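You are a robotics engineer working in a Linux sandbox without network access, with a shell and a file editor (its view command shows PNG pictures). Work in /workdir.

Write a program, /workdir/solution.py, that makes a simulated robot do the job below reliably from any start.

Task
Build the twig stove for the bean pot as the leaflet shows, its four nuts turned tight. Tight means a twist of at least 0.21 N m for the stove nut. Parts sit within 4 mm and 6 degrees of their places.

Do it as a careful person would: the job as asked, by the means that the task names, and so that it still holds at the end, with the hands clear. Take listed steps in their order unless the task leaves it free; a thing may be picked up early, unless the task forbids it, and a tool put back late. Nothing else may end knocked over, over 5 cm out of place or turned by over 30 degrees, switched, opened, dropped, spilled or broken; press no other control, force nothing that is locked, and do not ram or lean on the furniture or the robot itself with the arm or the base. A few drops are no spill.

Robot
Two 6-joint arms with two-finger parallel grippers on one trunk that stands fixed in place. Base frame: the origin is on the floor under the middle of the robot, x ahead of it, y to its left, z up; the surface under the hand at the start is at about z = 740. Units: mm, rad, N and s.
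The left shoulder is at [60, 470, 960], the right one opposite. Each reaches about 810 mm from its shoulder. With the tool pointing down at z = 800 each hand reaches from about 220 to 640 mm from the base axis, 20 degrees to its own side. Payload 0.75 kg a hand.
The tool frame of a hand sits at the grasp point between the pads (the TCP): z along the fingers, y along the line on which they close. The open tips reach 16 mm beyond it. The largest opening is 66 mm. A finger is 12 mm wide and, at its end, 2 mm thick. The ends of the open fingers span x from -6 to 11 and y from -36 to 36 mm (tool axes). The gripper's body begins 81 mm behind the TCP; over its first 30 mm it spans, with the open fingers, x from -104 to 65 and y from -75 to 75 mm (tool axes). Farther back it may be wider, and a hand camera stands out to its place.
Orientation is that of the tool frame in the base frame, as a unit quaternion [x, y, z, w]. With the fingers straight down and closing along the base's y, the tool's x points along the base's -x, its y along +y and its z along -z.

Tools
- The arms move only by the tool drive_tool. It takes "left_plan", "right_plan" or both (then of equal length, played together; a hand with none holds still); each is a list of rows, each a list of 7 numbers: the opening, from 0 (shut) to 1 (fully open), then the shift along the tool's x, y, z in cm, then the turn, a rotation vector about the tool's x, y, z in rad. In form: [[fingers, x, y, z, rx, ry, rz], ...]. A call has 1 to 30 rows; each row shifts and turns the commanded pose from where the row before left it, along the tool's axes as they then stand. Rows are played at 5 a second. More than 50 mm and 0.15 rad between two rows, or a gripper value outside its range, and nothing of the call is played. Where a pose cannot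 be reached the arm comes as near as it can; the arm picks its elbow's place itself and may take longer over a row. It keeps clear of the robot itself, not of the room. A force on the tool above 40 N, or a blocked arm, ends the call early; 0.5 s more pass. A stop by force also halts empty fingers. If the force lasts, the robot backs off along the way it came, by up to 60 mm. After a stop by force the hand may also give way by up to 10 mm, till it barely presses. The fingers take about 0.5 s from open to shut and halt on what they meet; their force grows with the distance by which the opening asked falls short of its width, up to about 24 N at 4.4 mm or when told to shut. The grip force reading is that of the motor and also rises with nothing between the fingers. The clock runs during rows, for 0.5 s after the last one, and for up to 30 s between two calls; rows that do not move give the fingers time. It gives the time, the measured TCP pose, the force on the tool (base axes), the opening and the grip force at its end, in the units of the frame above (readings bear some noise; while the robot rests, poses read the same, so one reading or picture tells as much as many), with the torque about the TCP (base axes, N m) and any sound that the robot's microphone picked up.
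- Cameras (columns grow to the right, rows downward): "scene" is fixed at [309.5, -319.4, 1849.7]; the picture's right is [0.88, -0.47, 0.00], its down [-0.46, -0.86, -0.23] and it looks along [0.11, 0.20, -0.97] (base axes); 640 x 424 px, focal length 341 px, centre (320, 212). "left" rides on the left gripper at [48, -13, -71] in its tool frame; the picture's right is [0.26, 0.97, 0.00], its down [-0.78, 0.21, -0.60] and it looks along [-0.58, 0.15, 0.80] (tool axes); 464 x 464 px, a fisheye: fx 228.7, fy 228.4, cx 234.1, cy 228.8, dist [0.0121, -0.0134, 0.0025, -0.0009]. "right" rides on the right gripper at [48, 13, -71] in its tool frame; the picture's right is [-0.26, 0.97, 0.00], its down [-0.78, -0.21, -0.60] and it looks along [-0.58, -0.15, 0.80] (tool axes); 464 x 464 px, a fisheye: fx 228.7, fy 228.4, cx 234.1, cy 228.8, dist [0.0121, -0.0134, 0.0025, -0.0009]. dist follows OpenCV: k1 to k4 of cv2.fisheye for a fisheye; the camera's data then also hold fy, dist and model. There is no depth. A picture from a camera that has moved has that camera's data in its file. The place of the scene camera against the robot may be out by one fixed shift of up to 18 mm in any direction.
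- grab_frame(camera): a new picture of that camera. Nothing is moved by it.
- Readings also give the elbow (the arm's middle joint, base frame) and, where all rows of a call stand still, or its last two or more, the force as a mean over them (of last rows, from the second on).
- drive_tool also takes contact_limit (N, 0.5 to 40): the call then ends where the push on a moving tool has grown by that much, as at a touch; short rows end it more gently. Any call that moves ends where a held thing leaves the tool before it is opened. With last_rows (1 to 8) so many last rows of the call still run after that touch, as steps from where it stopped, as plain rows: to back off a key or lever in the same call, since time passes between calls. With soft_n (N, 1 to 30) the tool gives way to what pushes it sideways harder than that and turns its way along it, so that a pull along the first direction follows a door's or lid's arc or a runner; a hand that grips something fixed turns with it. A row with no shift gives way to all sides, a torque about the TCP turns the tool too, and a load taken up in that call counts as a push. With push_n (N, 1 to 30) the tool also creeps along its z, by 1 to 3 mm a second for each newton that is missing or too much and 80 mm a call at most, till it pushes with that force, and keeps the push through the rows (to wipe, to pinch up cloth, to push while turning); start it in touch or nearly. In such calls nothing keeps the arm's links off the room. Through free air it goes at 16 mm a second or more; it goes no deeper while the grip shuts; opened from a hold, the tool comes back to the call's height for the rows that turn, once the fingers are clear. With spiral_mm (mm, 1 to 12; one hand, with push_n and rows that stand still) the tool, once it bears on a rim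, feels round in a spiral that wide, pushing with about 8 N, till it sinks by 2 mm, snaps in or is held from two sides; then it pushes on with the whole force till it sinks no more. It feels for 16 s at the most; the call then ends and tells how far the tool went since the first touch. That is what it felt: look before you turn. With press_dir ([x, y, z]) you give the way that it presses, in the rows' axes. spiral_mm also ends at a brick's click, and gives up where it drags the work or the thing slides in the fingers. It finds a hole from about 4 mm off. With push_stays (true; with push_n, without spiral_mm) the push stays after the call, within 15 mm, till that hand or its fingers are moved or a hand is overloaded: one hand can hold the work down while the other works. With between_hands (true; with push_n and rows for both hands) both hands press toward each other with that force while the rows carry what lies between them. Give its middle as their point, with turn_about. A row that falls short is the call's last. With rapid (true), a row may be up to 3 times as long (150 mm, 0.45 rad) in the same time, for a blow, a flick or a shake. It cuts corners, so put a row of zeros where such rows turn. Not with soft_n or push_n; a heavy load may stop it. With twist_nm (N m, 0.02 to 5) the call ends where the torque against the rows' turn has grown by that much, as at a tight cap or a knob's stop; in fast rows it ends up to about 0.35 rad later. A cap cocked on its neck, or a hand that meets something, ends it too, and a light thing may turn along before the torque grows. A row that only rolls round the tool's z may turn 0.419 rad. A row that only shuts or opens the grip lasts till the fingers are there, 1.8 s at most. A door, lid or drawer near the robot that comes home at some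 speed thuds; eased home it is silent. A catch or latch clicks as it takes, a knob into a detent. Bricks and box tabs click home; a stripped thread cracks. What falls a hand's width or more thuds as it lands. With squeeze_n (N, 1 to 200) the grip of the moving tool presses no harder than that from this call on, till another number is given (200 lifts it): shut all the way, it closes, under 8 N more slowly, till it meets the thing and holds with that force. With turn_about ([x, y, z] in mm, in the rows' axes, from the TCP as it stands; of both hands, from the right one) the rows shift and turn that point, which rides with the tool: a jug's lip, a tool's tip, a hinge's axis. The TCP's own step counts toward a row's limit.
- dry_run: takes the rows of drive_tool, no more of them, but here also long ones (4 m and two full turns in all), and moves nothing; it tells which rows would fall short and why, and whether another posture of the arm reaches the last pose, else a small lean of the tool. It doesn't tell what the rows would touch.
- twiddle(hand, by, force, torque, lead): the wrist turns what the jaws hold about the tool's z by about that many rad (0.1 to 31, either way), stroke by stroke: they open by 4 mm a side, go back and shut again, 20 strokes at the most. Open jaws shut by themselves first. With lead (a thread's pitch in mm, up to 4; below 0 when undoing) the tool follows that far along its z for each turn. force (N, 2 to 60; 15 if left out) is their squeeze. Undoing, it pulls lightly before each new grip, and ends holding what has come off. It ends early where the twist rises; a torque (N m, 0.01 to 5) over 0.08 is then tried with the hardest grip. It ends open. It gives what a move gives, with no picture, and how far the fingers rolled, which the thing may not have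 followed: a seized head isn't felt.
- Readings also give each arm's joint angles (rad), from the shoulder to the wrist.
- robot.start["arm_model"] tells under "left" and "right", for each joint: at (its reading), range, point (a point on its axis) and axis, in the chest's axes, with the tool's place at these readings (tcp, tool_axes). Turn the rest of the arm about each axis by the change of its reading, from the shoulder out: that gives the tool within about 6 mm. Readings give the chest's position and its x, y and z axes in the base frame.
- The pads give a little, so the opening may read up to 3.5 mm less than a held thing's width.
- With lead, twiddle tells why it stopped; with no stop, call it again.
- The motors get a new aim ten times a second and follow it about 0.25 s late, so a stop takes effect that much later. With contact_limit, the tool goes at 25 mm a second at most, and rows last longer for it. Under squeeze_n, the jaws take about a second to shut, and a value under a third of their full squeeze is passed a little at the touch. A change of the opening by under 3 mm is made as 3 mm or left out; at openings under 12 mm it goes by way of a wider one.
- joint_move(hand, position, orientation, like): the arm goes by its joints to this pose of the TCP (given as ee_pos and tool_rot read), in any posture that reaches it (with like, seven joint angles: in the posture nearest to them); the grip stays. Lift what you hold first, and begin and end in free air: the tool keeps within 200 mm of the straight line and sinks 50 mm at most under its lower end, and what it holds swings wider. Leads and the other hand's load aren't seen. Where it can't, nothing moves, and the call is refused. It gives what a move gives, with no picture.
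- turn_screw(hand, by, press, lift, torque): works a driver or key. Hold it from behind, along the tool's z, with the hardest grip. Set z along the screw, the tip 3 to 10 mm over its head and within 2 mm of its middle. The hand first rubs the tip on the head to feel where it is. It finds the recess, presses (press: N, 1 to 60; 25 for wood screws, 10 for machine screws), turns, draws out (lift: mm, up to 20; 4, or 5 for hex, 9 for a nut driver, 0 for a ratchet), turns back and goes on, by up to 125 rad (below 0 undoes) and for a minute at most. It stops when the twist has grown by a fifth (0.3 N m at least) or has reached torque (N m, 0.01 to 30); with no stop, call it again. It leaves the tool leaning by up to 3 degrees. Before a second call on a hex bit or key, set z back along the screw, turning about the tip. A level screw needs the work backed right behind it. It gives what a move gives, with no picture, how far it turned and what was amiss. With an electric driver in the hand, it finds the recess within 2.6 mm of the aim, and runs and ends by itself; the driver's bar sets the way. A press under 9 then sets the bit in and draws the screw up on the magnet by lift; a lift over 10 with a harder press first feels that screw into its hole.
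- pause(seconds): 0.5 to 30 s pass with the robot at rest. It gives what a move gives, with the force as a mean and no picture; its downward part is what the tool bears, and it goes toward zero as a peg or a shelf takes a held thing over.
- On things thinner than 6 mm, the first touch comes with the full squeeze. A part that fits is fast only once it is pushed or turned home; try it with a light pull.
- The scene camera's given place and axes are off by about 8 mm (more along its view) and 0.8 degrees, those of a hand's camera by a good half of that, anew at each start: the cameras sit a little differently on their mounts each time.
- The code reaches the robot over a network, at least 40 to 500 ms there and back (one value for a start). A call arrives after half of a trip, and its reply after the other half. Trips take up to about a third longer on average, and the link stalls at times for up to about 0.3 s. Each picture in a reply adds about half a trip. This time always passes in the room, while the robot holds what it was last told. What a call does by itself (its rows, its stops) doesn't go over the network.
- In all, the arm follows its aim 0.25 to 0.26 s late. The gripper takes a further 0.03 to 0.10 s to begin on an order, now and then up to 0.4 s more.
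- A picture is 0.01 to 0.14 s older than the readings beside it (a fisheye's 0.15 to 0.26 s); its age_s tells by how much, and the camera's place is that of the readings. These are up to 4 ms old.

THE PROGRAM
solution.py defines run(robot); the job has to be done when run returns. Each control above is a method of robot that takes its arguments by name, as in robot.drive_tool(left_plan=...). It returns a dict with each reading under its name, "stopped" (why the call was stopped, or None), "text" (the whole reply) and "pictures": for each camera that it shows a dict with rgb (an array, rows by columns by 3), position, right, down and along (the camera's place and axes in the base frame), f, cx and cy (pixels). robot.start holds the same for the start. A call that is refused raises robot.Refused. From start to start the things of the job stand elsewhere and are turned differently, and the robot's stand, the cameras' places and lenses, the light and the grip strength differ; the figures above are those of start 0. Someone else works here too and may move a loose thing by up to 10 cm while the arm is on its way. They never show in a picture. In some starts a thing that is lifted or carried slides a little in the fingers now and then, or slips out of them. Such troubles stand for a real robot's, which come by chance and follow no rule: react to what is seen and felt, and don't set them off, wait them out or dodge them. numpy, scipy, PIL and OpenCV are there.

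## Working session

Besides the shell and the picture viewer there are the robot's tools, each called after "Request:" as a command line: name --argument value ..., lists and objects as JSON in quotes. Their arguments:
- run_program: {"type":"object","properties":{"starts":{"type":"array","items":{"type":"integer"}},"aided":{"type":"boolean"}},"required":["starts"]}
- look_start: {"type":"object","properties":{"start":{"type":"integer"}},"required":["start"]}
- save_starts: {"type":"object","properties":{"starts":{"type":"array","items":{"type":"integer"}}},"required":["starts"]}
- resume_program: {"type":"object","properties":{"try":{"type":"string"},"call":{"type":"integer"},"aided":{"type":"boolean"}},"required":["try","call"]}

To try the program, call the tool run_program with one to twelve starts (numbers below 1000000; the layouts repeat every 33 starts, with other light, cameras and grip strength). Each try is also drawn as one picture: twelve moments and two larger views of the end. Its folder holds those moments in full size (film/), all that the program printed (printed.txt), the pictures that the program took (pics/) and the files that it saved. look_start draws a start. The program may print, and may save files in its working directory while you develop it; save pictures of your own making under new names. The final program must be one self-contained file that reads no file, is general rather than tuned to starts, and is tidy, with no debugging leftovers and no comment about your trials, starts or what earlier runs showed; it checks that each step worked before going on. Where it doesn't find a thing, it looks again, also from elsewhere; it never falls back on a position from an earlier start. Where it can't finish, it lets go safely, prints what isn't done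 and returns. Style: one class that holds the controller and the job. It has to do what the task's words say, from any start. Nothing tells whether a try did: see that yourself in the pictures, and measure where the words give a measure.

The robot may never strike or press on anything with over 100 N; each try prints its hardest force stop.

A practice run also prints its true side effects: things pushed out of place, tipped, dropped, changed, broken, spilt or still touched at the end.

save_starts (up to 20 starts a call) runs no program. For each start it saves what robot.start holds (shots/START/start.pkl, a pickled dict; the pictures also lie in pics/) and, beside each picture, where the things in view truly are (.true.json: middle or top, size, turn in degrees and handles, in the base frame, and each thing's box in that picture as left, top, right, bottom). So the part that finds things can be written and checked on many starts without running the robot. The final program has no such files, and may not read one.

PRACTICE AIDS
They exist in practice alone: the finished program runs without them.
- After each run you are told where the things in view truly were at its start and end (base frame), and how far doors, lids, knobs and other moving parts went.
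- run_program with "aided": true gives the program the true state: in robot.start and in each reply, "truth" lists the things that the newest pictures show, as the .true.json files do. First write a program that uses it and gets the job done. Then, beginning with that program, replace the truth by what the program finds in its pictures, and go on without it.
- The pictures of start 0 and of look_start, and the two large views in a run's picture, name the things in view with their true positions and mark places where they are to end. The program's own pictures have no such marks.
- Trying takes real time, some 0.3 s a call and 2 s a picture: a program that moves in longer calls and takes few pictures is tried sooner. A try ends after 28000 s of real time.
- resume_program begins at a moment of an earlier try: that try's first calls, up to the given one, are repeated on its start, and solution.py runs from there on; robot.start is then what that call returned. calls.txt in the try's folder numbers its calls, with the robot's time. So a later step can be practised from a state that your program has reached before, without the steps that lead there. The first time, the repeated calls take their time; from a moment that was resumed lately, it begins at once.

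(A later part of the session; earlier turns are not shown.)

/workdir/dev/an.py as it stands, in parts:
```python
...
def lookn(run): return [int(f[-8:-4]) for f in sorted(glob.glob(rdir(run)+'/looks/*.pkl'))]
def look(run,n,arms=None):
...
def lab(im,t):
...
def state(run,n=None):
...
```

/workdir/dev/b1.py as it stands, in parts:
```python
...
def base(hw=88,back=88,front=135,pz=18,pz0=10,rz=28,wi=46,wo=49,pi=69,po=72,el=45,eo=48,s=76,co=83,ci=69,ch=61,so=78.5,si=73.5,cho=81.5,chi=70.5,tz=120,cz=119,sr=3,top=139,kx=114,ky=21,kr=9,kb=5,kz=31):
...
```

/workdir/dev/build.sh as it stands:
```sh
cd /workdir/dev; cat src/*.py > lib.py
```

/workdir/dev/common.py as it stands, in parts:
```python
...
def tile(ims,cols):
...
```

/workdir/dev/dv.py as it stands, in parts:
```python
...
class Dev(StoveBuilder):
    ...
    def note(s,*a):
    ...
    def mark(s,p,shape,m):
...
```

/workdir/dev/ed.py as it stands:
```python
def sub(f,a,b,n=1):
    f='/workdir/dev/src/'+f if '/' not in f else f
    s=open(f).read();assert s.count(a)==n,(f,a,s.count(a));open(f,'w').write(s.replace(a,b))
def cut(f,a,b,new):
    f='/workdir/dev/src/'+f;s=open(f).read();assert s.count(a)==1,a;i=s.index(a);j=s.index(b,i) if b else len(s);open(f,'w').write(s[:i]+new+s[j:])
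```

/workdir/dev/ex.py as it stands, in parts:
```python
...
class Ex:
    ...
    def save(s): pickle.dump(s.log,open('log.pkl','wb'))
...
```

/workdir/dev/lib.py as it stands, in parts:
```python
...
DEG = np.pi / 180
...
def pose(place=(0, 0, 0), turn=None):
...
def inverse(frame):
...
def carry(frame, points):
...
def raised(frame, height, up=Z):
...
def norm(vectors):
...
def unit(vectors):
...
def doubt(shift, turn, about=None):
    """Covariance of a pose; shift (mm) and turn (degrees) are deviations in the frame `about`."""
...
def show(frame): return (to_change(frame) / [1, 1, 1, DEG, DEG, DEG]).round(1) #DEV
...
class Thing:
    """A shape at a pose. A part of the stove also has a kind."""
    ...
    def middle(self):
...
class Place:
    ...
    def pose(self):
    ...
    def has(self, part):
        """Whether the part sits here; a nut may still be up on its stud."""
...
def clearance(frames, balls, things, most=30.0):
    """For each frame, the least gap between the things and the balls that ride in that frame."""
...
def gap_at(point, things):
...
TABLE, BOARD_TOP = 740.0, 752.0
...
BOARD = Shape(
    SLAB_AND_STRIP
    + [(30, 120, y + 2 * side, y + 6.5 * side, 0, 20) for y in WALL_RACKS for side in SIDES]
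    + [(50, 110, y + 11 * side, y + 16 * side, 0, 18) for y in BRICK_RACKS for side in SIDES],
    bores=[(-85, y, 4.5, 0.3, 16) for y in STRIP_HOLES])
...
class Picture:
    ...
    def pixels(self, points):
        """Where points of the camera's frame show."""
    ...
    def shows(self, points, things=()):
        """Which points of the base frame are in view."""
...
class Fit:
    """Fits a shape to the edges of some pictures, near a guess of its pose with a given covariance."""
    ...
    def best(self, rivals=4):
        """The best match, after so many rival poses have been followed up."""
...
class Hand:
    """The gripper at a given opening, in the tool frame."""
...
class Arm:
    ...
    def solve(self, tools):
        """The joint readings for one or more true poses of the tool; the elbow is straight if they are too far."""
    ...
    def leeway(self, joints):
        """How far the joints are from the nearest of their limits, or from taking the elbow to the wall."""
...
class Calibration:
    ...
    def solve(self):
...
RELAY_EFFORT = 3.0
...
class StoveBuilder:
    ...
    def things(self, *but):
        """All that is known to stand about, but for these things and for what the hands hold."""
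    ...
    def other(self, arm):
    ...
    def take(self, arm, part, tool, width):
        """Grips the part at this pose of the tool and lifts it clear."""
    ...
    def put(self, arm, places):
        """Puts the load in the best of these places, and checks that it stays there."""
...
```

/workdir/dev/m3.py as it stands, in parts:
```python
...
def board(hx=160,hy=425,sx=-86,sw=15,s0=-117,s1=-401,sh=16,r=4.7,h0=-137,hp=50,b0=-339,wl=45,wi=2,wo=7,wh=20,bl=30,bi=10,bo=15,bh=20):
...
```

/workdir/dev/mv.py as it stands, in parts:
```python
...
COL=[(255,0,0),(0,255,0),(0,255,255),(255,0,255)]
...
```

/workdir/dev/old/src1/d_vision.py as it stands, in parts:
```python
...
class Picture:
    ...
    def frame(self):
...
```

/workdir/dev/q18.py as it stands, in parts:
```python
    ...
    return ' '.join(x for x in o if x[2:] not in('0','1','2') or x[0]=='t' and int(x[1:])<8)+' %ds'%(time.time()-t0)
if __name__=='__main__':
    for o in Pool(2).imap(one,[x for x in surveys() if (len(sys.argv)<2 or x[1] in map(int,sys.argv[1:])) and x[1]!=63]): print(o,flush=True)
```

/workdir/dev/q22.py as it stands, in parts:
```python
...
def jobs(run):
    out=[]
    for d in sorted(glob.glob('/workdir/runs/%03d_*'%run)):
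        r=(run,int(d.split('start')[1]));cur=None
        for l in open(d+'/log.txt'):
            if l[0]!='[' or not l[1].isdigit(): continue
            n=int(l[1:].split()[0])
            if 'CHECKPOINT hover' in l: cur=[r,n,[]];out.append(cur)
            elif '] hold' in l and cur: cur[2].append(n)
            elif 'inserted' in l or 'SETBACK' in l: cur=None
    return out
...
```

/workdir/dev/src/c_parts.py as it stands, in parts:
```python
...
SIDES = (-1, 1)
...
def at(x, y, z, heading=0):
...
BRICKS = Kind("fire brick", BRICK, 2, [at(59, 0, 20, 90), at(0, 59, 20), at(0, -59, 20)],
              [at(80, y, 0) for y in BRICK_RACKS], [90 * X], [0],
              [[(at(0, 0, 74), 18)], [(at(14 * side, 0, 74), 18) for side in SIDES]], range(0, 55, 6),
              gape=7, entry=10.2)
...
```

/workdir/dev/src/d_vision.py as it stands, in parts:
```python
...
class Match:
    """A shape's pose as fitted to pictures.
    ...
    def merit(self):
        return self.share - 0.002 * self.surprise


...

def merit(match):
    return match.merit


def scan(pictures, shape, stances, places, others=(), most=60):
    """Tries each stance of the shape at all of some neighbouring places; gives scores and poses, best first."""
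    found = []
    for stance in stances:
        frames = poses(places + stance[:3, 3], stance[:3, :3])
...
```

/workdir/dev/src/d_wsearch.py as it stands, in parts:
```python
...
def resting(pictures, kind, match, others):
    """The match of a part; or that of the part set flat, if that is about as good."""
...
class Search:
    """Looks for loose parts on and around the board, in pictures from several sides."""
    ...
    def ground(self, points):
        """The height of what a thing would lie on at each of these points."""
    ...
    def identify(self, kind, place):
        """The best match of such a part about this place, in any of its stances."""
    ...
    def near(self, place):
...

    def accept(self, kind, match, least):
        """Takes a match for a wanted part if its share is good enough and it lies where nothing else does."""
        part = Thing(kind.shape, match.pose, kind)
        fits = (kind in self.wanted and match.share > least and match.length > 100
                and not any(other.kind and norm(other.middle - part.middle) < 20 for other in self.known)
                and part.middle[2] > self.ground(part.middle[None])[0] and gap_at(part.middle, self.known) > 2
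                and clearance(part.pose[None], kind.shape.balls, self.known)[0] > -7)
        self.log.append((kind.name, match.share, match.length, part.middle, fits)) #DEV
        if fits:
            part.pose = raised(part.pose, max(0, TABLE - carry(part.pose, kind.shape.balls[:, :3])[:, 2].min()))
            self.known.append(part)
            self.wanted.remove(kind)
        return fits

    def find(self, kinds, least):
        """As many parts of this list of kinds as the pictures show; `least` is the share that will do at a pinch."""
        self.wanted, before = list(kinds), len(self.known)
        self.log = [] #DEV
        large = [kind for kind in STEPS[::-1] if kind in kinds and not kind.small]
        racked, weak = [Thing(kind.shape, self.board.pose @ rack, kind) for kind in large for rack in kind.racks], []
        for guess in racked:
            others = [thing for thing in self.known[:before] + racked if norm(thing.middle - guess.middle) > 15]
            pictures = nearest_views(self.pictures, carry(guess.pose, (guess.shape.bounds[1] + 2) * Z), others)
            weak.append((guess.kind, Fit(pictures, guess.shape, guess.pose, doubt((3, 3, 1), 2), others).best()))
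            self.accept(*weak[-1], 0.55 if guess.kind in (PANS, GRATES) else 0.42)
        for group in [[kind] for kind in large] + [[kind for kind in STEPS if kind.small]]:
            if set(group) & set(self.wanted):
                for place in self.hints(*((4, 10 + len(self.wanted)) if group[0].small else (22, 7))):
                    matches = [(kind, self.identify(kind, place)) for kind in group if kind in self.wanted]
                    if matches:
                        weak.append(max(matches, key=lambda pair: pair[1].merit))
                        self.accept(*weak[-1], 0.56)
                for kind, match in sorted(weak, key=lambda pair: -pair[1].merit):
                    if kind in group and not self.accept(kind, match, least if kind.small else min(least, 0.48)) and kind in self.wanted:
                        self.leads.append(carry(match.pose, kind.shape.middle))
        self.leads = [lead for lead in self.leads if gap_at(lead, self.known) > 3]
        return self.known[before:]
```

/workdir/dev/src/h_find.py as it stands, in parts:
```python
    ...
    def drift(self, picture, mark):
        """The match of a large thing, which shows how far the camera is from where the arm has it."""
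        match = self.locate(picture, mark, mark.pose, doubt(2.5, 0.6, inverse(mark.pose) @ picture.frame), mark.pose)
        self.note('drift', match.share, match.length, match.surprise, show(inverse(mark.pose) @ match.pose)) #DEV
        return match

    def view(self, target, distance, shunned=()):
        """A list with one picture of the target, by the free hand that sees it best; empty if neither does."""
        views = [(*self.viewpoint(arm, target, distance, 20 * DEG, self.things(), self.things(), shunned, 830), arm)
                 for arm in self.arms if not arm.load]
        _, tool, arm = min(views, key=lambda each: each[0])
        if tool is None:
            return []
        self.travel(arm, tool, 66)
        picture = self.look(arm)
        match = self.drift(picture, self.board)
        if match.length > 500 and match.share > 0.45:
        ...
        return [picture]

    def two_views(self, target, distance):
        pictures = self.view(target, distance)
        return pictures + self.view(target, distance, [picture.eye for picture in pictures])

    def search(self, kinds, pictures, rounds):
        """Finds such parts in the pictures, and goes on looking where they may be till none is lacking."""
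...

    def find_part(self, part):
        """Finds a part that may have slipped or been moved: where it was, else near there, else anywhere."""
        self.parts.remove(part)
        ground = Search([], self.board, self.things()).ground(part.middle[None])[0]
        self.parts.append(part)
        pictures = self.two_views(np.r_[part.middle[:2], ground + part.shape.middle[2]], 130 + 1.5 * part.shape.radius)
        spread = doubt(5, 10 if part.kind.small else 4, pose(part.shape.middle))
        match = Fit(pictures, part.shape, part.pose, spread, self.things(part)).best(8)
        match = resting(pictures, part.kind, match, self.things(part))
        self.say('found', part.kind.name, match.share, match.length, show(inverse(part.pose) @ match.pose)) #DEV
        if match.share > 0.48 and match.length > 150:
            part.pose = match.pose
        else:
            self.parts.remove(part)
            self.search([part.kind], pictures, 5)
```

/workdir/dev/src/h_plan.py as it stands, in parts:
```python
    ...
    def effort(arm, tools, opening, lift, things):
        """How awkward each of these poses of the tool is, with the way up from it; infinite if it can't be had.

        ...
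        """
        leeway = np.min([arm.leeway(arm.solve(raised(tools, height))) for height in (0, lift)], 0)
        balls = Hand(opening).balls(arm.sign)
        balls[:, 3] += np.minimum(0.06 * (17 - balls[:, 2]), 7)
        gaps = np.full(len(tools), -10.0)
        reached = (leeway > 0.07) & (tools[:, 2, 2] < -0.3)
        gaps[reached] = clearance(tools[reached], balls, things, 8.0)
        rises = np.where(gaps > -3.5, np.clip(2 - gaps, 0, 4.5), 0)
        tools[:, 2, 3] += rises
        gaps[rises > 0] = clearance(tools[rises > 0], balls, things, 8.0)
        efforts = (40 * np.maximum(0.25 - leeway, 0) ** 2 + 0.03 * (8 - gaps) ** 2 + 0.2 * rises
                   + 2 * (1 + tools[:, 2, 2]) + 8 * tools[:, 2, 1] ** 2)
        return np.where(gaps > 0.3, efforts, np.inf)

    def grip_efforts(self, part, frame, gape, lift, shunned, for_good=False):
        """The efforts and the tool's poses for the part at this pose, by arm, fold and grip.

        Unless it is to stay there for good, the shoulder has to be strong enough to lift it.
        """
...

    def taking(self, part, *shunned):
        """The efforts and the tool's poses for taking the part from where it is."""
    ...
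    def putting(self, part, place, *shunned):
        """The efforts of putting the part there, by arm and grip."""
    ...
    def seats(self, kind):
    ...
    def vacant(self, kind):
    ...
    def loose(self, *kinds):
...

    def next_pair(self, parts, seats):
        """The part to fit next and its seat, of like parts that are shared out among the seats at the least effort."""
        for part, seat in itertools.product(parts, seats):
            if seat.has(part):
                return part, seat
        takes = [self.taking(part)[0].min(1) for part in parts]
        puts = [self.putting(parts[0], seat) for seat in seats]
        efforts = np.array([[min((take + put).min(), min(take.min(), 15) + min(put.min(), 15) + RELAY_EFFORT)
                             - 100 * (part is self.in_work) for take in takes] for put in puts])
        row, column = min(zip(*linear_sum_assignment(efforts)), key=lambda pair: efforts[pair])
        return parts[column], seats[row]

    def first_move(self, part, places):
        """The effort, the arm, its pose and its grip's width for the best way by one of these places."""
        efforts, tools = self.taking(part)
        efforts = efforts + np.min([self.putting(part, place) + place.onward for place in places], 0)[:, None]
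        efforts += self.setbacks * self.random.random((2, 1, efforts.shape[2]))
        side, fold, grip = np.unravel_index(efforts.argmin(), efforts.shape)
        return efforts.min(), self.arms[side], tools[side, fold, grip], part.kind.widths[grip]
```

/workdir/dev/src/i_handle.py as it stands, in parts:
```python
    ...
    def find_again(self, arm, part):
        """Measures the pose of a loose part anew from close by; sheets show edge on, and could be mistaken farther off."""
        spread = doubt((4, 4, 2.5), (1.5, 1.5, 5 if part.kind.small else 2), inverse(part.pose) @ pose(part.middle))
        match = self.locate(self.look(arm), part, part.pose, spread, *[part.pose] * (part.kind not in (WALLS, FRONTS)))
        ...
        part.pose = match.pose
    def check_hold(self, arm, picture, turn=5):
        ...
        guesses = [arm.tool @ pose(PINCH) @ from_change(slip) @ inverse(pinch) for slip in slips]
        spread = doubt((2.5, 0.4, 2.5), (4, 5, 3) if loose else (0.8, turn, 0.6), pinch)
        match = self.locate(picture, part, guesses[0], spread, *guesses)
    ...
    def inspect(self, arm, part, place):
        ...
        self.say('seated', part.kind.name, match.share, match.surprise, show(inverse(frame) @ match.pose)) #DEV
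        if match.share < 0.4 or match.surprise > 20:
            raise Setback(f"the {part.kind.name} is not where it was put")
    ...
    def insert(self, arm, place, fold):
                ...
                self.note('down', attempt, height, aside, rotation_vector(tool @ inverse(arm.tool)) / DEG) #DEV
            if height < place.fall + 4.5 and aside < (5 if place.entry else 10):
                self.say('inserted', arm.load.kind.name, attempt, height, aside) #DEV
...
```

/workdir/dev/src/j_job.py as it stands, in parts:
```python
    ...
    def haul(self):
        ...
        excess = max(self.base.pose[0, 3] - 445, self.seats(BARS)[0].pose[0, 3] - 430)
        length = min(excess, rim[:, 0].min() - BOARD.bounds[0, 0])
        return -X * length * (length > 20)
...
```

```bash
cd /workdir/dev; cat > /tmp/e.py <<'E'
from ed import sub, cut
sub('d_vision.py','return self.share - 0.002 * self.surprise\n','return self.share - 0.002 * self.surprise * (1 + self.surprise / 8)\n')
cut('h_plan.py','        leeway = np.min([arm.leeway','    def grip_efforts','''        leeway = np.min([arm.leeway(arm.solve(raised(tools, height))) for height in (0, lift)], 0)
        balls = Hand(opening).balls(arm.sign)
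        margins = np.outer(np.minimum(0.06 * (17 - balls[:, 2]), 7), (0, 0, 0, 1))
        gaps = np.full(len(tools), -10.0)
        reached = (leeway > 0.03) & (tools[:, 2, 2] < -0.25)
        gaps[reached] = clearance(tools[reached], balls + margins, things, 8.0)
        rises = np.where(gaps > -3.5, np.clip(2 - gaps, 0, 4.5), 0)
        tools[:, 2, 3] += rises
        gaps[rises > 0] = clearance(tools[rises > 0], balls + margins, things, 8.0)
        able, cramped = gaps > -6, np.abs(gaps + 2.85) < 3.15
        able[cramped] = clearance(tools[cramped], balls + 0.35 * margins, things, 8.0) > -1
        efforts = (40 * np.maximum(0.25 - leeway, 0) ** 2 + 4 * (leeway < 0.07) + 0.03 * (8 - gaps) ** 2 + 3 * cramped
                   + 0.2 * rises + 2 * (1 + tools[:, 2, 2]) + 8 * tools[:, 2, 1] ** 2)
        return np.where(able, efforts, np.inf)

''')
sub('h_plan.py','able, cramped = gaps > -6, np.abs(gaps + 2.85) < 3.15\n','able = gaps > -6\n        cramped = able & (gaps < 0.3)\n')
cut('h_plan.py','    def next_pair','    def first_move','''    def next_pair(self, parts, seats):
        """The part to fit next and its seat, of like parts that are shared out among the seats at the least effort.

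        The easiest goes first, unless another would be hemmed in later on.
        """
        for part, seat in itertools.product(parts, seats):
            if seat.has(part):
                return part, seat

        def joined(take, put):
            return min((take + put).min(), min(take.min(), 15) + min(put.min(), 15) + RELAY_EFFORT)

        def rank(pair):
            seat, part = seats[pair[0]], parts[pair[1]]
            others = [Thing(part.shape, other.pose) for other in seats if other is not seat]
            later = joined(self.taking(part, *others)[0].min(1), self.putting(part, seat, *others))
            return part is not self.in_work, 3 * efforts[pair] - 2 * later

        takes = [self.taking(part)[0].min(1) for part in parts]
        puts = [self.putting(parts[0], seat) for seat in seats]
        efforts = np.array([[joined(take, put) for take in takes] for put in puts])
        row, column = min(zip(*linear_sum_assignment(efforts)), key=rank)
        return parts[column], seats[row]

''')
sub('c_parts.py','''[[(at(0, 0, 74), 18)], [(at(14 * side, 0, 74), 18) for side in SIDES]], range(0, 55, 6),''','''[[(at(x, 0, 74), 18) for x in {off, -off}] for off in (0, 14, 26)], range(0, 55, 6),''')
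E
python - < /tmp/e.py; sh build.sh; cat > /tmp/e.py <<'E'
from an import *
import time
for r,ns in (((49,35),(193,237,260)),((49,61),(181,207,257))):
  for n in ns:
    b=state(r,n);b.step=BRICKS;t=time.time()
    part,seat=b.next_pair(b.loose(BRICKS),b.vacant(BRICKS));print(n,time.time()-t,part.middle,seat.pose[:3,3])
    print('  take',[b.taking(p)[0].min((1,2)) for p in b.loose(BRICKS)],'put',[b.putting(part,s).min(1) for s in b.vacant(BRICKS)])
E
python - < /tmp/e.py
```

```text
193 0.566777229309082 [ 563.17 -141.98  794.51] [478.19  31.96 773.38]
  take [array([ inf, 1.67]), array([ inf, 0.01]), array([inf,  0.])] put [array([13.52,  0.7 ]), array([0.1 , 1.39]), array([ inf, 0.01])]
237 0.36261487007141113 [ 562.67 -190.48  795.35] [535.95 -28.26 773.18]
  take [array([ inf, 6.36]), array([ inf, 0.01])] put [array([13.52,  0.7 ]), array([0.1 , 1.39])]
260 0.20215916633605957 [ 563.17 -141.98  794.51] [478.19  31.96 773.38]
  take [array([ inf, 6.36])] put [array([0.1 , 1.39])]
181 0.4358806610107422 [ 592.23 -160.2   794.86] [499.12 -26.57 772.  ]
  take [array([ inf, 0.67]), array([inf, 0.1]), array([ inf, 0.04])] put [array([ inf, 13.7]), array([0.04,  inf]), array([0.87, 0.35])]
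207 0.2596297264099121 [ 590.69 -208.01  794.74] [517.71  89.95 771.83]
  take [array([ inf, 0.67]), array([ inf, 0.04])] put [array([ inf, 13.7]), array([0.04,  inf])]
257 0.09175610542297363 [ 590.69 -208.01  794.74] [566.68  22.39 771.9 ]
  take [array([ inf, 0.04])] put [array([ inf, 13.7])]
```

```bash
cd /workdir/dev; cat q18.py; cat > q23.py <<'E'
"""effort map over base places"""
from an import *
from multiprocessing import Pool
def work(a):
    x,y,yaw=a
    b=state((49,61),131);b.parts=[]
    for arm in b.arms: arm.errors=np.zeros(10)
    b.base.pose=at(x,y,752,yaw);b.board.pose=at(x+20,y,752);b.fixtures[4].pose=b.board.pose
    o=[]
    for kind,i in ((BRICKS,0),(WALLS,0),(WALLS,1),(WALLS,2),(TOPS,0)):
        part=Thing(kind.shape,pose(),kind);o.append(b.putting(part,b.seats(kind)[i]).min(1))
    return a,np.array(o)
if __name__=='__main__':
    xs=(445,460,475,490,505);ys=(-160,-120,-80,-40,-20,0,20,40,80);R=dict(Pool(7).map(work,[(x,y,w) for x in xs for y in ys for w in(-8,0,8)]))
    f=lambda v:'%2d'%min(round(min(v,99)),99) if np.isfinite(v) else ' -'
    for w in (-8,0,8):
        print('yaw',w,'  (back brick, back wall | left wall by r, top by l)')
        for x in xs: print(x,' | '.join(f(R[x,y,w][0].min())+' '+f(R[x,y,w][1].min())+'lr'[R[x,y,w][1].argmin()]+f(R[x,y,w][2,1])+' '+f(R[x,y,w][4,0]) for y in ys))
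E
python q23.py
```

```text
from an import *
from multiprocessing import Pool
def load(r):
    b,_=survey(r,0);b.parts=pickle.load(open('/tmp/parts%d.pkl'%r[1],'rb'))
    for p in b.parts: p.kind=next(k for k in STEPS if k.name==p.kind.name);p.shape=p.kind.shape;p.fitted=False
    b.in_work=None
    return b
def one(r):
    b=load(r);t0=time.time();o=['%d'%r[1]]
    def move(part,places):
        c,a,t,w=b.first_move(part,places);L='Y' if part.kind is BARS else part.kind.name.split()[1][0].upper()
        if np.isinf(c): o.append('%s!!(%.0f)'%(L,b.taking(part)[0].min()));raise Setback()
        hold=inverse(t)@part.pose
        E=[b.effort(a,p.over(p.pose,p.fall)@part.kind.folds@inverse(hold),min(w+10,66),p.entry+10-p.fall,b.things(part)).min()+p.onward for p in places]
        p=places[int(np.argmin(E))];part.pose=p.pose
        o.append('%s%s%.0f%s%s'%(L,a.side[0],c,'~'*bool(p.onward),'?!'*bool(np.isinf(min(E)))))
        if p.onward: o[-1]+=str(carry(inverse(b.board.pose),part.middle)[:2].round().astype(int).tolist())
        if part.kind is TOPS: o[-1]+='[%.0f %.2f %.2f]'%(np.arccos(-t[2,2])/DEG,a.overload(a.solve(t),7,(t@hold)[:3,3]),min(a.overload(a.solve(p.pose@f@inverse(hold)),7,p.pose[:3,3]) for f in TOPS.folds))
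    b.move=move;b.tighten=lambda n,s:o.append('t%d'%len(b.stroke(s)[1]));b.checkpoint=lambda *a:None
    try: b.make_room()
    except Setback: pass
    b.base.pose=pose(b.haul())@b.base.pose;o.append('|')
    for b.step in STEPS:
        while b.loose(b.step):
            try: b.fit_next()
            except Setback:
                p,s=b.next_pair(b.loose(b.step),b.vacant(b.step));p.pose=s.pose;p.fitted=True;o.append('XX')
    return ' '.join(x for x in o if x[2:] not in('0','1','2') or x[0]=='t' and int(x[1:])<8)+' %ds'%(time.time()-t0)
if __name__=='__main__':
    for o in Pool(2).imap(one,[x for x in surveys() if (len(sys.argv)<2 or x[1] in map(int,sys.argv[1:])) and x[1]!=63]): print(o,flush=True)
yaw -8   (back brick, back wall | left wall by r, top by l)
445  0  0r 0  - |  0  0r 0  2 |  0  0r 1  2 |  0  0r 2  1 |  0  0r -  1 |  0  1r -  0 |  0  1r -  0 |  0  1l -  0 |  0  0l -  0
460  0  0r 0  - |  0  0r 0  3 |  0  0r 1  2 |  0  0r 3  1 |  0  1r -  1 |  0  1r -  1 |  1  1r -  0 |  1  2r -  0 |  0  1l -  0
475  0  0r 0  - |  0  0r 0  3 |  0  0r 1  2 |  0  1r 4  1 |  0  1r -  1 |  1  1r -  1 |  1  2r -  1 |  1  2r -  0 |  0  1l -  0
490  0  0r 0  - |  0  0r 0  4 |  0  0r 1  2 |  0  1r 8  1 |  1  1r -  1 |  1  2r -  1 |  3  2r -  1 |  3  3r -  0 |  1  3l -  0
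505  0  0r 0  - |  0  0r 1  - |  0  1r 2  2 |  1  1r -  2 |  1  2r -  1 |  3  2r -  1 |  8  3r -  1 |  -  4r -  1 |  2  8l -  0
yaw 0   (back brick, back wall | left wall by r, top by l)
445  0  0r 0  - |  0  0r 0  2 |  0  0r 0  2 |  0  0r 1  1 |  0  1r 2  1 |  1  1l 3  0 |  0  1l -  0 |  0  0l -  0 |  0  0l -  0
460  0  0r 0  - |  0  0r 0  3 |  0  0r 0  2 |  0  1r 1  1 |  1  1r 2  1 |  1  2l 4  1 |  1  1l -  0 |  0  1l -  0 |  0  0l -  0
475  0  0r 0  - |  0  0r 0  3 |  0  1r 0  2 |  1  1r 2  1 |  1  2r 3  1 |  1  2l -  1 |  1  2l -  1 |  1  1l -  0 |  0  1l -  0
490  0  0r 0  - |  0  1r 0  4 |  0  1r 1  2 |  1  2r 2  1 |  2  2r 3  1 |  3  3l -  1 |  2  2l -  1 |  1  2l -  0 |  0  1l -  0
505  0  1r 0  - |  0  1r 0  - |  1  2r 1  2 |  2  3r 2  2 |  4  4r 4  1 |  -  -l -  1 |  4  4l -  1 |  2  3l -  1 |  1  2l -  0
yaw 8   (back brick, back wall | left wall by r, top by l)
445  0  0r 0  - |  0  0r 0  2 |  0  0r 0  2 |  0  1r 0  1 |  0  1l 1  1 |  0  1l 2  0 |  0  0l 2  0 |  0  0l 8  0 |  0  0l -  0
460  0  0r 0  - |  0  0r 0  3 |  0  1r 0  2 |  1  2l 1  1 |  1  1l 1  1 |  0  1l 2  1 |  0  1l 3  0 |  0  0l -  0 |  0  0l -  0
475  0  0r 0  - |  0  1r 0  3 |  0  1r 0  2 |  1  2l 1  1 |  1  2l 1  1 |  1  1l 2  1 |  0  1l 3  1 |  0  1l -  0 |  0  0l -  0
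490  0  1r 0  - |  0  1r 0  9 |  1  3r 0  2 |  3  3l 1  1 |  3  2l 2  1 |  1  2l 2  1 |  1  1l 4  1 |  0  1l -  0 |  0  0l -  0
505  0  1r 0  - |  1  3r 0  - |  2  8r 0  3 |  -  4l 1  2 |  8  3l 2  1 |  3  2l 3  1 |  1  2l -  1 |  1  1l -  1 |  0  1l -  0
```

```bash
cd /workdir/dev; cat > /tmp/e.py <<'E'
from an import *
C=[]
for s,n0,upto in ((34,46,103),(35,38,113),(61,38,85),(43,39,91),(42,37,77)):
    r=(49,s);b=state(r,n0)
    for n in lookn(r):
        if n>upto: break
        p=look(r,n,b.arms);e=carry(inverse(b.base.pose),p.eye)
        for y in (-75,75):
            t=np.array([-122,y,5.]);w=carry(b.base.pose,t)
            if p.shows(w[None])[0] and norm(e-t)<260: C.append((unit(e-t)[2],r,n,y,p,b.base.pose))
C.sort(key=lambda c:c[0]);ims=[]
for sl,r,n,y,p,T in C[:6]:
    B=inverse(p.frame)@T;c=p.pixels(carry(B,[-122,y,5.]));f=5;S=400
    M=np.array([[f,0,S/2-f*c[0]],[0,f,S/2-f*c[1]]]);im=cv2.warpAffine(np.uint8(255*(p.rgb/255.)**.5),M,(S,S),flags=cv2.INTER_CUBIC)
    for q,col in (([-122,y,0.],COL[0]),([-134.3,87.2*np.sign(y),10.5],COL[1]),([-134.3,87.2*np.sign(y),20],COL[1]),([-75,y,0.],COL[2])):
        cv2.circle(im,tuple(np.round((p.pixels(carry(B,q))-c)*f+S/2).astype(int)),3,col,-1)
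    ims.append(lab(im,'%d %d %.2f'%(r[1],n,sl)))
save('a.png',tile(ims,3))
E
python - < /tmp/e.py
```

```text
(no output)
```

View /workdir/view/a.png

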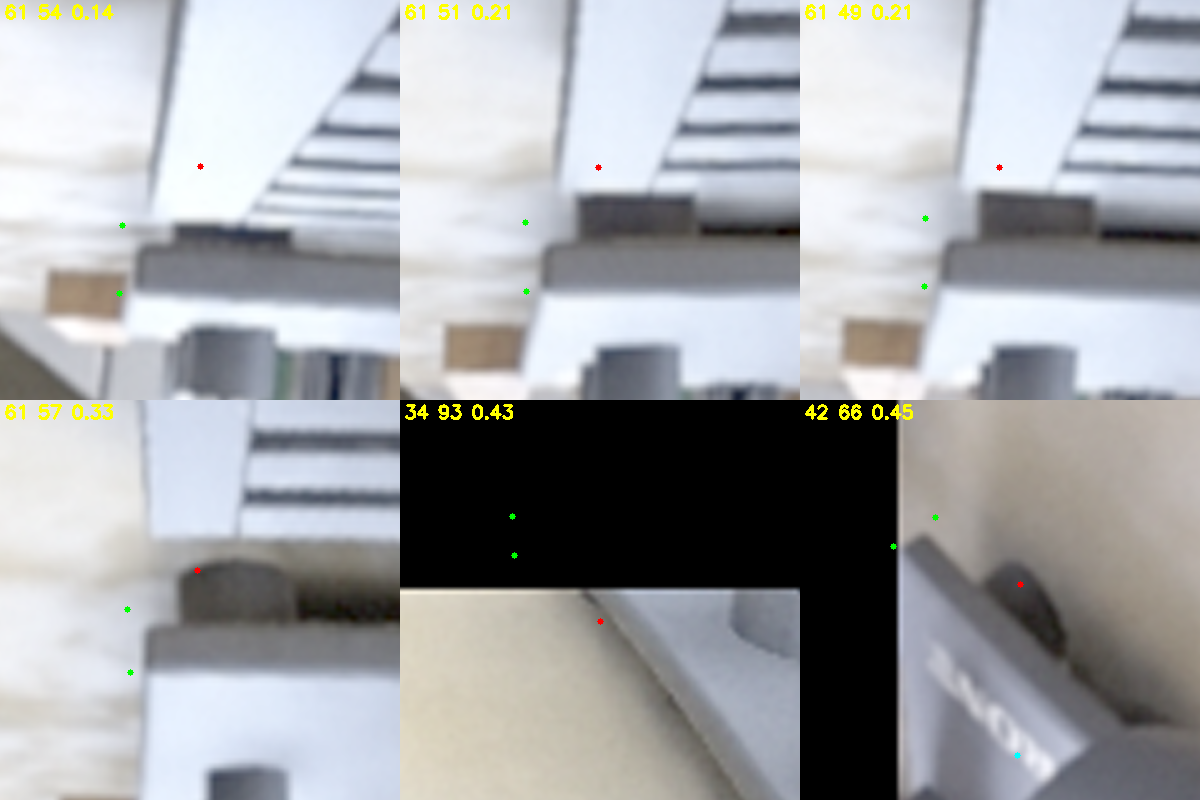

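```bash
cd /workdir/dev; cat > /tmp/e.py <<'E'
from ed import sub, cut
sub('j_job.py','rim[:, 0].min() - BOARD.bounds[0, 0])','rim[:, 0].min() - BOARD.bounds[0, 0] + 10)')
sub('i_handle.py','''            if height < place.fall + 4.5 and aside < (5 if place.entry else 10):''','''            if height < place.fall + 4 + place.entry / 25 and aside < (4.5 + place.entry / 25 if place.entry else 10):''')
sub('i_handle.py','match.surprise > 20:','match.surprise > 20 + place.entry / 2:')
sub('i_handle.py','(0.8, turn, 0.6)','(0.6, turn, 0.6)')
sub('i_handle.py','''(1.5, 1.5, 5 if part.kind.small else 2), inverse''','''(1.5, 1.5, 5) if part.kind.small else (1, 1, 2), inverse''')
sub('h_find.py','doubt(2.5, 0.6, inverse(mark.pose)','doubt(2.3, 0.45, inverse(mark.pose)')
sub('h_find.py','''    def view(self, target, distance, shunned=()):''','''    def view(self, target, distance, shunned=(), slant=20):''')
sub('h_find.py','''distance, 20 * DEG, self.things()''','''distance, slant * DEG, self.things()''')
sub('h_find.py','''[picture.eye for picture in pictures])

    def search''','''[picture.eye for picture in pictures], 35)

    def search''')
cut('h_find.py','    def find_part',None,'''    def find_part(self, part):
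        """Finds a part that may have slipped or been moved: in a seat, where it was, below there, else anywhere."""
        kind, others = part.kind, self.things(part)
        spot = np.r_[part.middle[:2], Search([], self.board, others).ground(part.middle[None]) + part.shape.middle[2]]
        pictures = self.two_views(spot, 130 + 1.5 * part.shape.radius)

        def fit(guess, shift, turn):
            return Fit(pictures, part.shape, guess, doubt(shift, turn, pose(part.shape.middle)), others).best(8)

        match = max(resting(pictures, kind, fit(part.pose, 5, 10 if kind.small else 4), others),
                    Search(pictures, self.board, others).identify(kind, spot), key=lambda each: each.share * (each.length > 150))
        self.say('found', kind.name, match.share, match.length, show(inverse(part.pose) @ match.pose)) #DEV
        seats = [seat for seat in self.vacant(kind) if norm((seat.pose - part.pose)[:2, 3]) < 20
                 and fit(seat.pose, 0.8, 0.4).merit > max(match.share - 0.08, 0.42)]
        if seats or match.share > 0.52:
            part.pose = seats[0].pose if seats else match.pose
        else:
            self.parts.remove(part)
            self.search([kind], pictures, 5)
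''')
sub('d_wsearch.py','self.accept(*weak[-1], 0.56)','self.accept(*weak[-1], 0.66)')
E
python - < /tmp/e.py; sh build.sh; cat > q24.py <<'E'
"""replays find_part: q24.py RUN ..."""
from an import *
from multiprocessing import Pool
import re
def jobs(run):
    out=[]
    for d in sorted(glob.glob('/workdir/runs/%03d_*'%run)):
        r=(run,int(d.split('start')[1]));c=None
        for l in open(d+'/log.txt'):
            if l[0]!='[' or not l[1].isdigit(): continue
            n=int(l[1:].split()[0])
            if 'CHECKPOINT' in l: c=n
            if 'SETBACK' in l: sb=n
            if '* found' in l and 'no hand' not in last: out.append((r,c,sb,n,' '.join(l.split()[4:6])))
            if 'SETBACK' in l: last=l
    return out
def work(j):
    r,c,sb,n,name=j;b=state(r,c);L=[m for m in lookn(r) if sb<m<=n][-2:]
    if not L: return ''
    pics=[]
    for a in b.arms: a.load=None
    for m in L:
        p=look(r,m);arm=b.arms[p.arm.side=='right'];arm.joints=p.joints;p.arm=arm;o=b.other(arm);o.joints=o.solve(o.home)
        mm=b.drift(p,b.board)
        if mm.length>500 and mm.share>.45: p.frame=b.board.pose@inverse(mm.pose)@p.frame
        pics.append(p)
    T=[t for p in pics for t in p.truth if t['name']==name]
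    if not T: return ''
    aim=lambda t:sum(norm(np.cross(np.array(t['centre'])-p.eye,p.frame[:3,:3]@unit(Z-.38*Y))) for p in pics)
    t=min(T,key=aim);c=np.array(t['centre'])
    part=b.in_work if b.in_work and b.in_work.kind and b.in_work.kind.name==name else min([p for p in b.parts if p.kind.name==name and not p.fitted],key=lambda p:norm(p.middle-c))
    others=b.things(part);S=Search(pics,b.board,others);m=S.identify(part.kind,c+[8,-8,0])
    S=Search(pics,b.board,others);f=S.find([part.kind],.54)
    return '%s %d %s tilt %s: ident %.2f len %d err %s | search %s\n      '%(r,n,name,t['tilt'],m.share,m.length,(carry(m.pose,part.shape.middle)-c).round(),[(x.middle-c).round() for x in f])+' '.join('%.2f@%d'%(l[1],norm(l[3]-c)) for l in S.log[:14])
if __name__=='__main__':
    for o in Pool(7).map(work,sum((jobs(int(a)) for a in sys.argv[1:]),[]),1): print(o)
E
python q24.py 49
```

```text
(49, 34) 64 twig bar tilt 90: ident 0.64 len 772 err [8. 4. 1.] | search [array([8., 4., 1.])]
      0.64@106 0.64@9 0.64@12 0.64@9 0.57@9 0.36@49 0.31@99 0.85@140 0.33@100 0.34@84 0.60@229 0.85@140 0.64@9 0.64@106
(49, 34) 85 twig bar tilt 90: ident 0.70 len 560 err [ 7.  5. -1.] | search [array([ 7.,  5., -1.])]
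      0.48@111 0.68@8 0.68@8 0.48@111
(49, 34) 120 ash pan tilt 0: ident 0.53 len 1286 err [4. 8. 1.] | search [array([ 4.,  7., -0.])]
      0.55@8
(49, 37) 162 fire brick tilt 0: ident 0.64 len 718 err [ 2. -5.  2.] | search [array([ 2., -5.,  2.])]
      0.72@44 0.63@5 0.26@49

(49, 37) 327 stove wall tilt 1: ident 0.88 len 312 err [26. -9. -8.] | search [array([  16., -474.,  -20.])]
      0.09@390 0.20@442 0.61@474
(49, 37) 391 stove wall tilt 0: ident 0.70 len 262 err [  4. -42. -47.] | search [array([  15., -377.,  -23.])]
      0.83@378 0.00@436 0.00@476
(49, 37) 405 stove wall tilt 3: ident 0.58 len 810 err [ 2. -5. -5.] | search [array([ 2., -5., -5.])]
      0.22@77 0.26@37 0.58@7
(49, 42) 374 stove wall tilt 1: ident 0.00 len 0 err [ 8. -8. 50.] | search [array([-226., -122.,  -49.])]
      0.00@389 0.00@428 0.00@467 0.59@246 0.43@294 0.51@326 0.57@261 0.48@245 0.41@183 0.45@86 0.59@246 0.57@261 0.51@326 0.48@245
(49, 42) 498 stove wall tilt 0: ident 0.00 len 0 err [ 8. -8. 50.] | search [array([  85., -451.,  -20.])]
      0.00@388 0.25@430 0.42@458
(49, 42) 507 stove wall tilt 1: ident 0.59 len 182 err [ -6.  20. -11.] | search [array([ 104., -227.,  -19.])]
      0.43@250 0.35@294 0.34@323
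(49, 42) 520 stove wall tilt 1: ident 0.68 len 124 err [13.  5. -0.] | search [array([ 126., -178.,  -18.])]
      0.36@246 0.36@289 0.27@312 0.56@211 0.59@218 0.36@426 0.37@334 0.43@431 0.25@264 0.51@312 0.59@218 0.56@211 0.43@431 0.51@312
(49, 42) 529 stove wall tilt 1: ident 0.62 len 232 err [-11.   3.   4.] | search [array([ 100., -265.,  -20.])]
      0.38@252 0.50@283 0.37@325
(49, 51) 307 stove wall tilt 4: ident 0.00 len 0 err [ 8. -8. 50.] | search [array([ 148., -399.,  -14.])]
      0.50@426 0.64@443 0.27@495
```

```bash
cd /workdir/dev; cat > /tmp/e.py <<'E'
from ed import sub, cut
cut('d_wsearch.py','    def accept(self','    def find(self','''    def plausible(self, kind, match):
        """Whether enough of the matched part shows, in two pictures from near by, and it lies where nothing else does."""
        middle, rim = carry(match.pose, kind.shape.middle), carry(match.pose, kind.shape.balls[:, :3])
        views = [picture for picture in self.pictures
                 if norm(picture.eye - middle) < 400 and picture.shows(rim, self.near(middle)).mean() > 0.2]
        return (match.length > 100 and len(views) > 1 and middle[2] > self.ground(middle[None])[0]
                and not any(other.kind and norm(other.middle - middle) < 20 for other in self.known)
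                and gap_at(middle, self.known) > 2 and clearance(match.pose[None], kind.shape.balls, self.known)[0] > -6)

    def accept(self, kind, match, least):
        """Takes a plausible match for a wanted part if its share is good enough."""
        fits = kind in self.wanted and match.share > least and self.plausible(kind, match)
        self.log.append((kind.name, match.share, match.length, carry(match.pose, kind.shape.middle), fits)) #DEV
        if fits:
            sunk = TABLE - carry(match.pose, kind.shape.balls[:, :3])[:, 2].min()
            self.known.append(Thing(kind.shape, raised(match.pose, max(0, sunk)), kind))
            self.wanted.remove(kind)
        return fits

''')
sub('d_vision.py','''def merit(match):
    return match.merit
''','''def merit(match):
    return match.merit


def support(match):
    """How much more of the pictures' edges the match explains than chance would."""
    return (match.share - 0.33) * match.length
''')
cut('h_find.py','        match = max(resting(pictures, kind, fit','        else:\n            self.parts.remove','''        search = Search(pictures, self.board, others)
        matches = [resting(pictures, kind, fit(part.pose, 5, 10 if kind.small else 4), others), search.identify(kind, spot)]
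        match = max((each for each in matches if search.plausible(kind, each)), key=support, default=Match(part.pose))
        self.say('found', kind.name, match.share, match.length, show(inverse(part.pose) @ match.pose)) #DEV
        seat = min((seat.pose for seat in self.vacant(kind)), key=lambda frame: norm((frame - part.pose)[:2, 3]))
        seated = fit(seat, 0.8, 0.4) if norm((seat - part.pose)[:2, 3]) < 20 else Match(seat)
        self.note('    in seat', seated.share, seated.length, seated.surprise) #DEV
        if seated.merit > 0.42 and support(seated) > 0.6 * support(match):
            part.pose = seat
        elif match.share > 0.5:
            part.pose = match.pose
''')
E
python - < /tmp/e.py; sh build.sh; sed -i 's/m=S.identify(part.kind,c+\[8,-8,0\])/m=S.identify(part.kind,c+[8,-8,0]);m.share*=S.plausible(part.kind,m);seat=min((s.pose for s in b.seats(part.kind)),key=lambda f:norm(f[:2,3]-c[:2]));sm=Fit(pics,part.shape,seat,doubt(.8,.4,pose(part.shape.middle)),others).best(8);name+=" seat@%d %.2f %d %.0f"%(norm(seat[:2,3]-c[:2]),sm.share,sm.length,sm.surprise)/' q24.py; python q24.py 49 | cut -c1-170; cat q17.py; time python q17.py 2>&1 | cut -c1-200
```

```text
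(49, 34) 64 twig bar seat@150 0.18 410 30 tilt 90: ident 0.64 len 772 err [8. 4. 1.] | search [array([8., 4., 1.])]
      0.64@106 0.64@9 0.64@12 0.64@9 0.57@9 0.36@49 0.31@99 0.85@140 0.33@100 0.34@84 0.60@229 0.85@140 0.64@9 0.64@106
(49, 34) 85 twig bar seat@150 0.15 534 9 tilt 90: ident 0.70 len 560 err [ 7.  5. -1.] | search [array([ 7.,  5., -1.])]
      0.48@111 0.68@8 0.68@8 0.48@111
(49, 34) 120 ash pan seat@172 0.31 614 27 tilt 0: ident 0.53 len 1286 err [4. 8. 1.] | search [array([ 4.,  7., -0.])]
      0.55@8
(49, 37) 162 fire brick seat@115 0.00 0 0 tilt 0: ident 0.64 len 718 err [ 2. -5.  2.] | search [array([ 2., -5.,  2.])]
      0.72@44 0.63@5 0.26@49

(49, 37) 327 stove wall seat@7 0.55 829 24 tilt 1: ident 0.88 len 312 err [26. -9. -8.] | search []
      0.09@390 0.20@442 0.61@474 0.00@153 0.61@474 0.20@442 0.09@390 0.00@153
(49, 37) 391 stove wall seat@8 0.46 688 14 tilt 0: ident 0.00 len 262 err [  4. -42. -47.] | search []
      0.83@378 0.00@436 0.00@476 0.83@378 0.00@436 0.00@476
(49, 37) 405 stove wall seat@313 0.00 0 0 tilt 3: ident 0.58 len 810 err [ 2. -5. -5.] | search [array([ 2., -5., -5.])]
      0.22@77 0.26@37 0.58@7
(49, 42) 374 stove wall seat@1 0.73 717 28 tilt 1: ident 0.00 len 0 err [ 8. -8. 50.] | search [array([-226., -122.,  -49.])]
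      0.00@389 0.00@428 0.00@467 0.59@246 0.43@294 0.51@326 0.57@261 0.48@245 0.41@183 0.45@86 0.59@246 0.57@261 0.51@326 0.48@245
(49, 42) 498 stove wall seat@3 0.80 494 1 tilt 0: ident 0.00 len 0 err [ 8. -8. 50.] | search [array([-181., -251.,    2.])]
      0.00@388 0.25@430 0.42@458 0.69@246 0.68@247 0.51@309 0.89@150 0.49@316 0.67@147 0.39@210 0.89@150 0.69@246 0.67@147 0.68@247
(49, 42) 507 stove wall seat@3 0.00 0 0 tilt 1: ident 0.00 len 182 err [ -6.  20. -11.] | search [array([ 104., -227.,  -19.])]
      0.43@250 0.35@294 0.34@323
(49, 42) 520 stove wall seat@3 0.00 0 0 tilt 1: ident 0.00 len 124 err [13.  5. -0.] | search [array([ 126., -178.,  -18.])]
      0.36@246 0.36@289 0.27@312 0.56@211 0.59@218 0.36@426 0.37@334 0.43@431 0.25@264 0.51@312 0.59@218 0.56@211 0.43@431 0.51@312
(49, 42) 529 stove wall seat@3 0.00 0 0 tilt 1: ident 0.00 len 232 err [-11.   3.   4.] | search [array([ 100., -265.,  -20.])]
      0.38@252 0.50@283 0.37@325
(49, 51) 307 stove wall seat@5 0.72 729 1 tilt 4: ident 0.00 len 0 err [ 8. -8. 50.] | search [array([-177.,   42.,  -63.])]
      0.50@426 0.64@443 0.27@495 0.49@166 0.71@192 0.71@192 0.50@426 0.49@166 0.27@495 0.64@443
from q10 import *
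from multiprocessing import Pool
def one(r):
    b,ps=survey(r);t0=time.time();S=Search(ps,b.board,b.things());W=[k for k in STEPS for _ in k.seats];P=S.find(W,.48);T=truths(r)+truth(r[1]%33)
    pickle.dump(P,open('/tmp/parts%d.pkl'%r[1],'wb'))
    B,Tp=tb(r[1]%33);C=B@inverse(upright(b.base.pose,752))
    out='%d %2.0fs'%(r[1],time.time()-t0)
    for k in STEPS:
        out+=' '+k.name.split()[1][0].upper()
        for p in P:
            if p.kind is k:
                e=min([norm(carry(C,p.middle)-t['centre']) for t in T if t['name']==k.name]+[99]);sh=[l[1] for l in S.log if norm((l[3]-p.middle)[:2])<1e-6][0];tl=np.arccos(min(1,p.pose[2,2]))/DEG
                out+=' %02d'%(sh*100)+('' if e<9 or k is NUTS else '!%d'%e)+('<%d'%tl if tl>8 else '')
        out+=' MISS'*(len(k.seats)-sum(p.kind is k for p in P))
    if S.wanted: out+=str((np.round(S.leads[:3]).tolist(),np.round(S.blind_spots(50,3)).tolist()))
    return out
if __name__=='__main__':
    for o in Pool(2).imap(one,[x for x in surveys() if len(sys.argv)<2 or x[1] in map(int,sys.argv[1:])]): print(o,flush=True)
33 12s P 59 G 64 B 67 77 72 W 52 55 64 F 51 T 64 N 75 69 79 71 R 64 60 59 58 B 93
34 22s P 59 G 66 B 80 76 75 W 69 70 69 F 61 T 60 N 77 76 66<27 68<30 R 68 63 60 59 B 61<87
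35 16s P 56 G 60 B 78 81 82 W 68 67 73 F 66 T 55 N 71 67 64 59<57 R 70 64 57 51<90 B 71<15
36 13s P 63 G 68 B 74 77 72 W 74 63 68 F 65 T 71 N 80 77 86 78 R 68 66 59 59<89 B 74
37 20s P 52 G 64 B 60 67 74 W 59 58 57 F 57 T 57 N 70 70 69 61 R 63 61 58 56 B 71
38 15s P 52 G 65 B 72 75 73 W 65 68 67 F 63 T 61 N 74 76 77 74 R 70 65 65 64 B 74
39 15s P 63 G 65 B 72 76 81 W 63 69 73 F 64 T 67 N 74 75 78 63<57 R 78 73 78 74 B 79
40 10s P 61 G 67 B 69 70 74 W 56 56 58 F 51 T 63 N 74 69 66<24 68 R 67 64 61 60 B 66
41 19s P 63 G 69 B 84 78 70 W 61 68 75 F 64 T 62 N 75 74 70 69 R 71 64 63 60 B 77<16
42 20s P 56 G 65 B 77 79 75 W 60 68 75 F 57 T 61 N 79 68<23 79 58<91 R 68 65 64 60 B 75
43 14s P 61 G 62 B 73 78 82 W 72 65 69 F 72 T 66 N 75 72 68<22 74 R 74 68 65 62 B 77
44 18s P 64 G 68 B 79 76 75 W 69 74 75 F 64 T 65 N 79 71 65 64 R 78 73 62 53<89 B 68<61
45 18s P 57 G 71 B 81 78 75 W 69 68 74 F 66 T 60 N 76 77 70 79 R 67 75 68 64 B 66<87
46 20s P 62 G 68 B 74 81 77 W 61 70 64 F 59 T 67 N 80 76 74 77 R 71 71 68 61 B 68
47 36s P 61 G 72 B 76 73 67 W 68 71 61 F 62 T 67 N 77 70 75 65 R 66 62 62 51 B 62
48 46s P 58 G 61 B 67 65 68 W 53 53 57 F 49 T 68 N 70 68 65 MISS R 66 66 59 53 B 64([[300.0, 299.0, 760.0], [243.0, -15.0, 758.0]], [[465.0, -350.0, 766.0], [574.0, 70.0, 755.0], [469.0, -186.0, 766.0
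49 23s P 58 G 66 B 83 77 79 W 69 77 69 F 62 T 64 N 77 69 75 64<57 R 72 71 73 60<90 B 76
50 25s P 54 G 60 B 75 75 73 W 57 61 62 F 56 T 61 N 78 78 67<31 63<60 R 69 69 52 MISS B 75<16([[374.0, 420.0, 748.0], [378.0, 287.0, 760.0], [308.0, 361.0, 750.0]], [[668.0, 77.0, 755.0], [567.0, -207.
51 18s P 66 G 70 B 74 70 79 W 71 64 64 F 72 T 67 N 85 80 70<89 82 R 73 66 69 65 B 80<15
52 22s P 64 G 71 B 74 80 81 W 71 75 79 F 70 T 69 N 77 82 73<59 64<89 R 76 75 73 76 B 75
53 20s P 61 G 65 B 73 74 72 W 62 62 65 F 61 T 65 N 78 76 78 57<88 R 76 75 67 66 B 70
54 18s P 62 G 72 B 80 83 84 W 76 76 70 F 70 T 59 N 68 66 78 75 R 80 77 67 69 B 73<15
55 17s P 63 G 73 B 76 80 82 W 66 62 72 F 67 T 68 N 80 74 84 83 R 71 78 74 61 B 71
56 12s P 65 G 70 B 83 82 84 W 75 62 73 F 67 T 64 N 77 73 70<29 75 R 72 76 68 64 B 76
57 19s P 64 G 71 B 79 77 80 W 64 64 62 F 62 T 62 N 76 76 69<19 67 R 68 75 62 60 B 81
58 19s P 59 G 69 B 69 75 78 W 64 64 64 F 57 T 69 N 72 72 78 73 R 71 67 65 MISS B 66([[401.0, -253.0, 761.0], [400.0, -252.0, 762.0], [280.0, -277.0, 762.0]], [[615.0, 101.0, 755.0], [610.0, 13.0, 755.
59 22s P 58 G 65 B 77 79 75 W 55 61 60 F 59 T 54 N 76 74 73 65 R 71 67 63 59 B 72
60 22s P 55 G 65 B 78 78 77 W 62 59 62 F 58 T 68 N 80 78 75 71<27 R 75 71 65 63 B 59<89
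61 19s P 60 G 65 B 78 72 79 W 64 61 60 F 62 T 53 N 77 73 71 63<34 R 78 68 65 61 B 69
62 25s P 59 G 69 B 67 73 74 W 53 49 52 F 45 T 65 N 72 75 68 66 R 68 66 58 MISS B 55<16([[605.0, -40.0, 780.0], [672.0, -243.0, 750.0], [672.0, -244.0, 753.0]], [[569.0, -185.0, 767.0], [679.0, 62.0, 7
63 11s P 55 G 70 B 82 82 74 W 64 67 71 F 64 T 63 N 79 72 79 68 R 71 71 70 72 B 80
64 15s P 60 G 68 B 78 75 77 W 58 60 64 F 55 T 57 N 68<24 68<25 70 69<23 R 67 72 60 58 B 73
65 15s P 53 G 60 B 64 68 67 W 56 58 58 F 58 T 61 N 83 73<28 75 71 R 68 62 58 55 B 85
real	5m24.594s
user	10m32.483s
sys	0m3.747s
```

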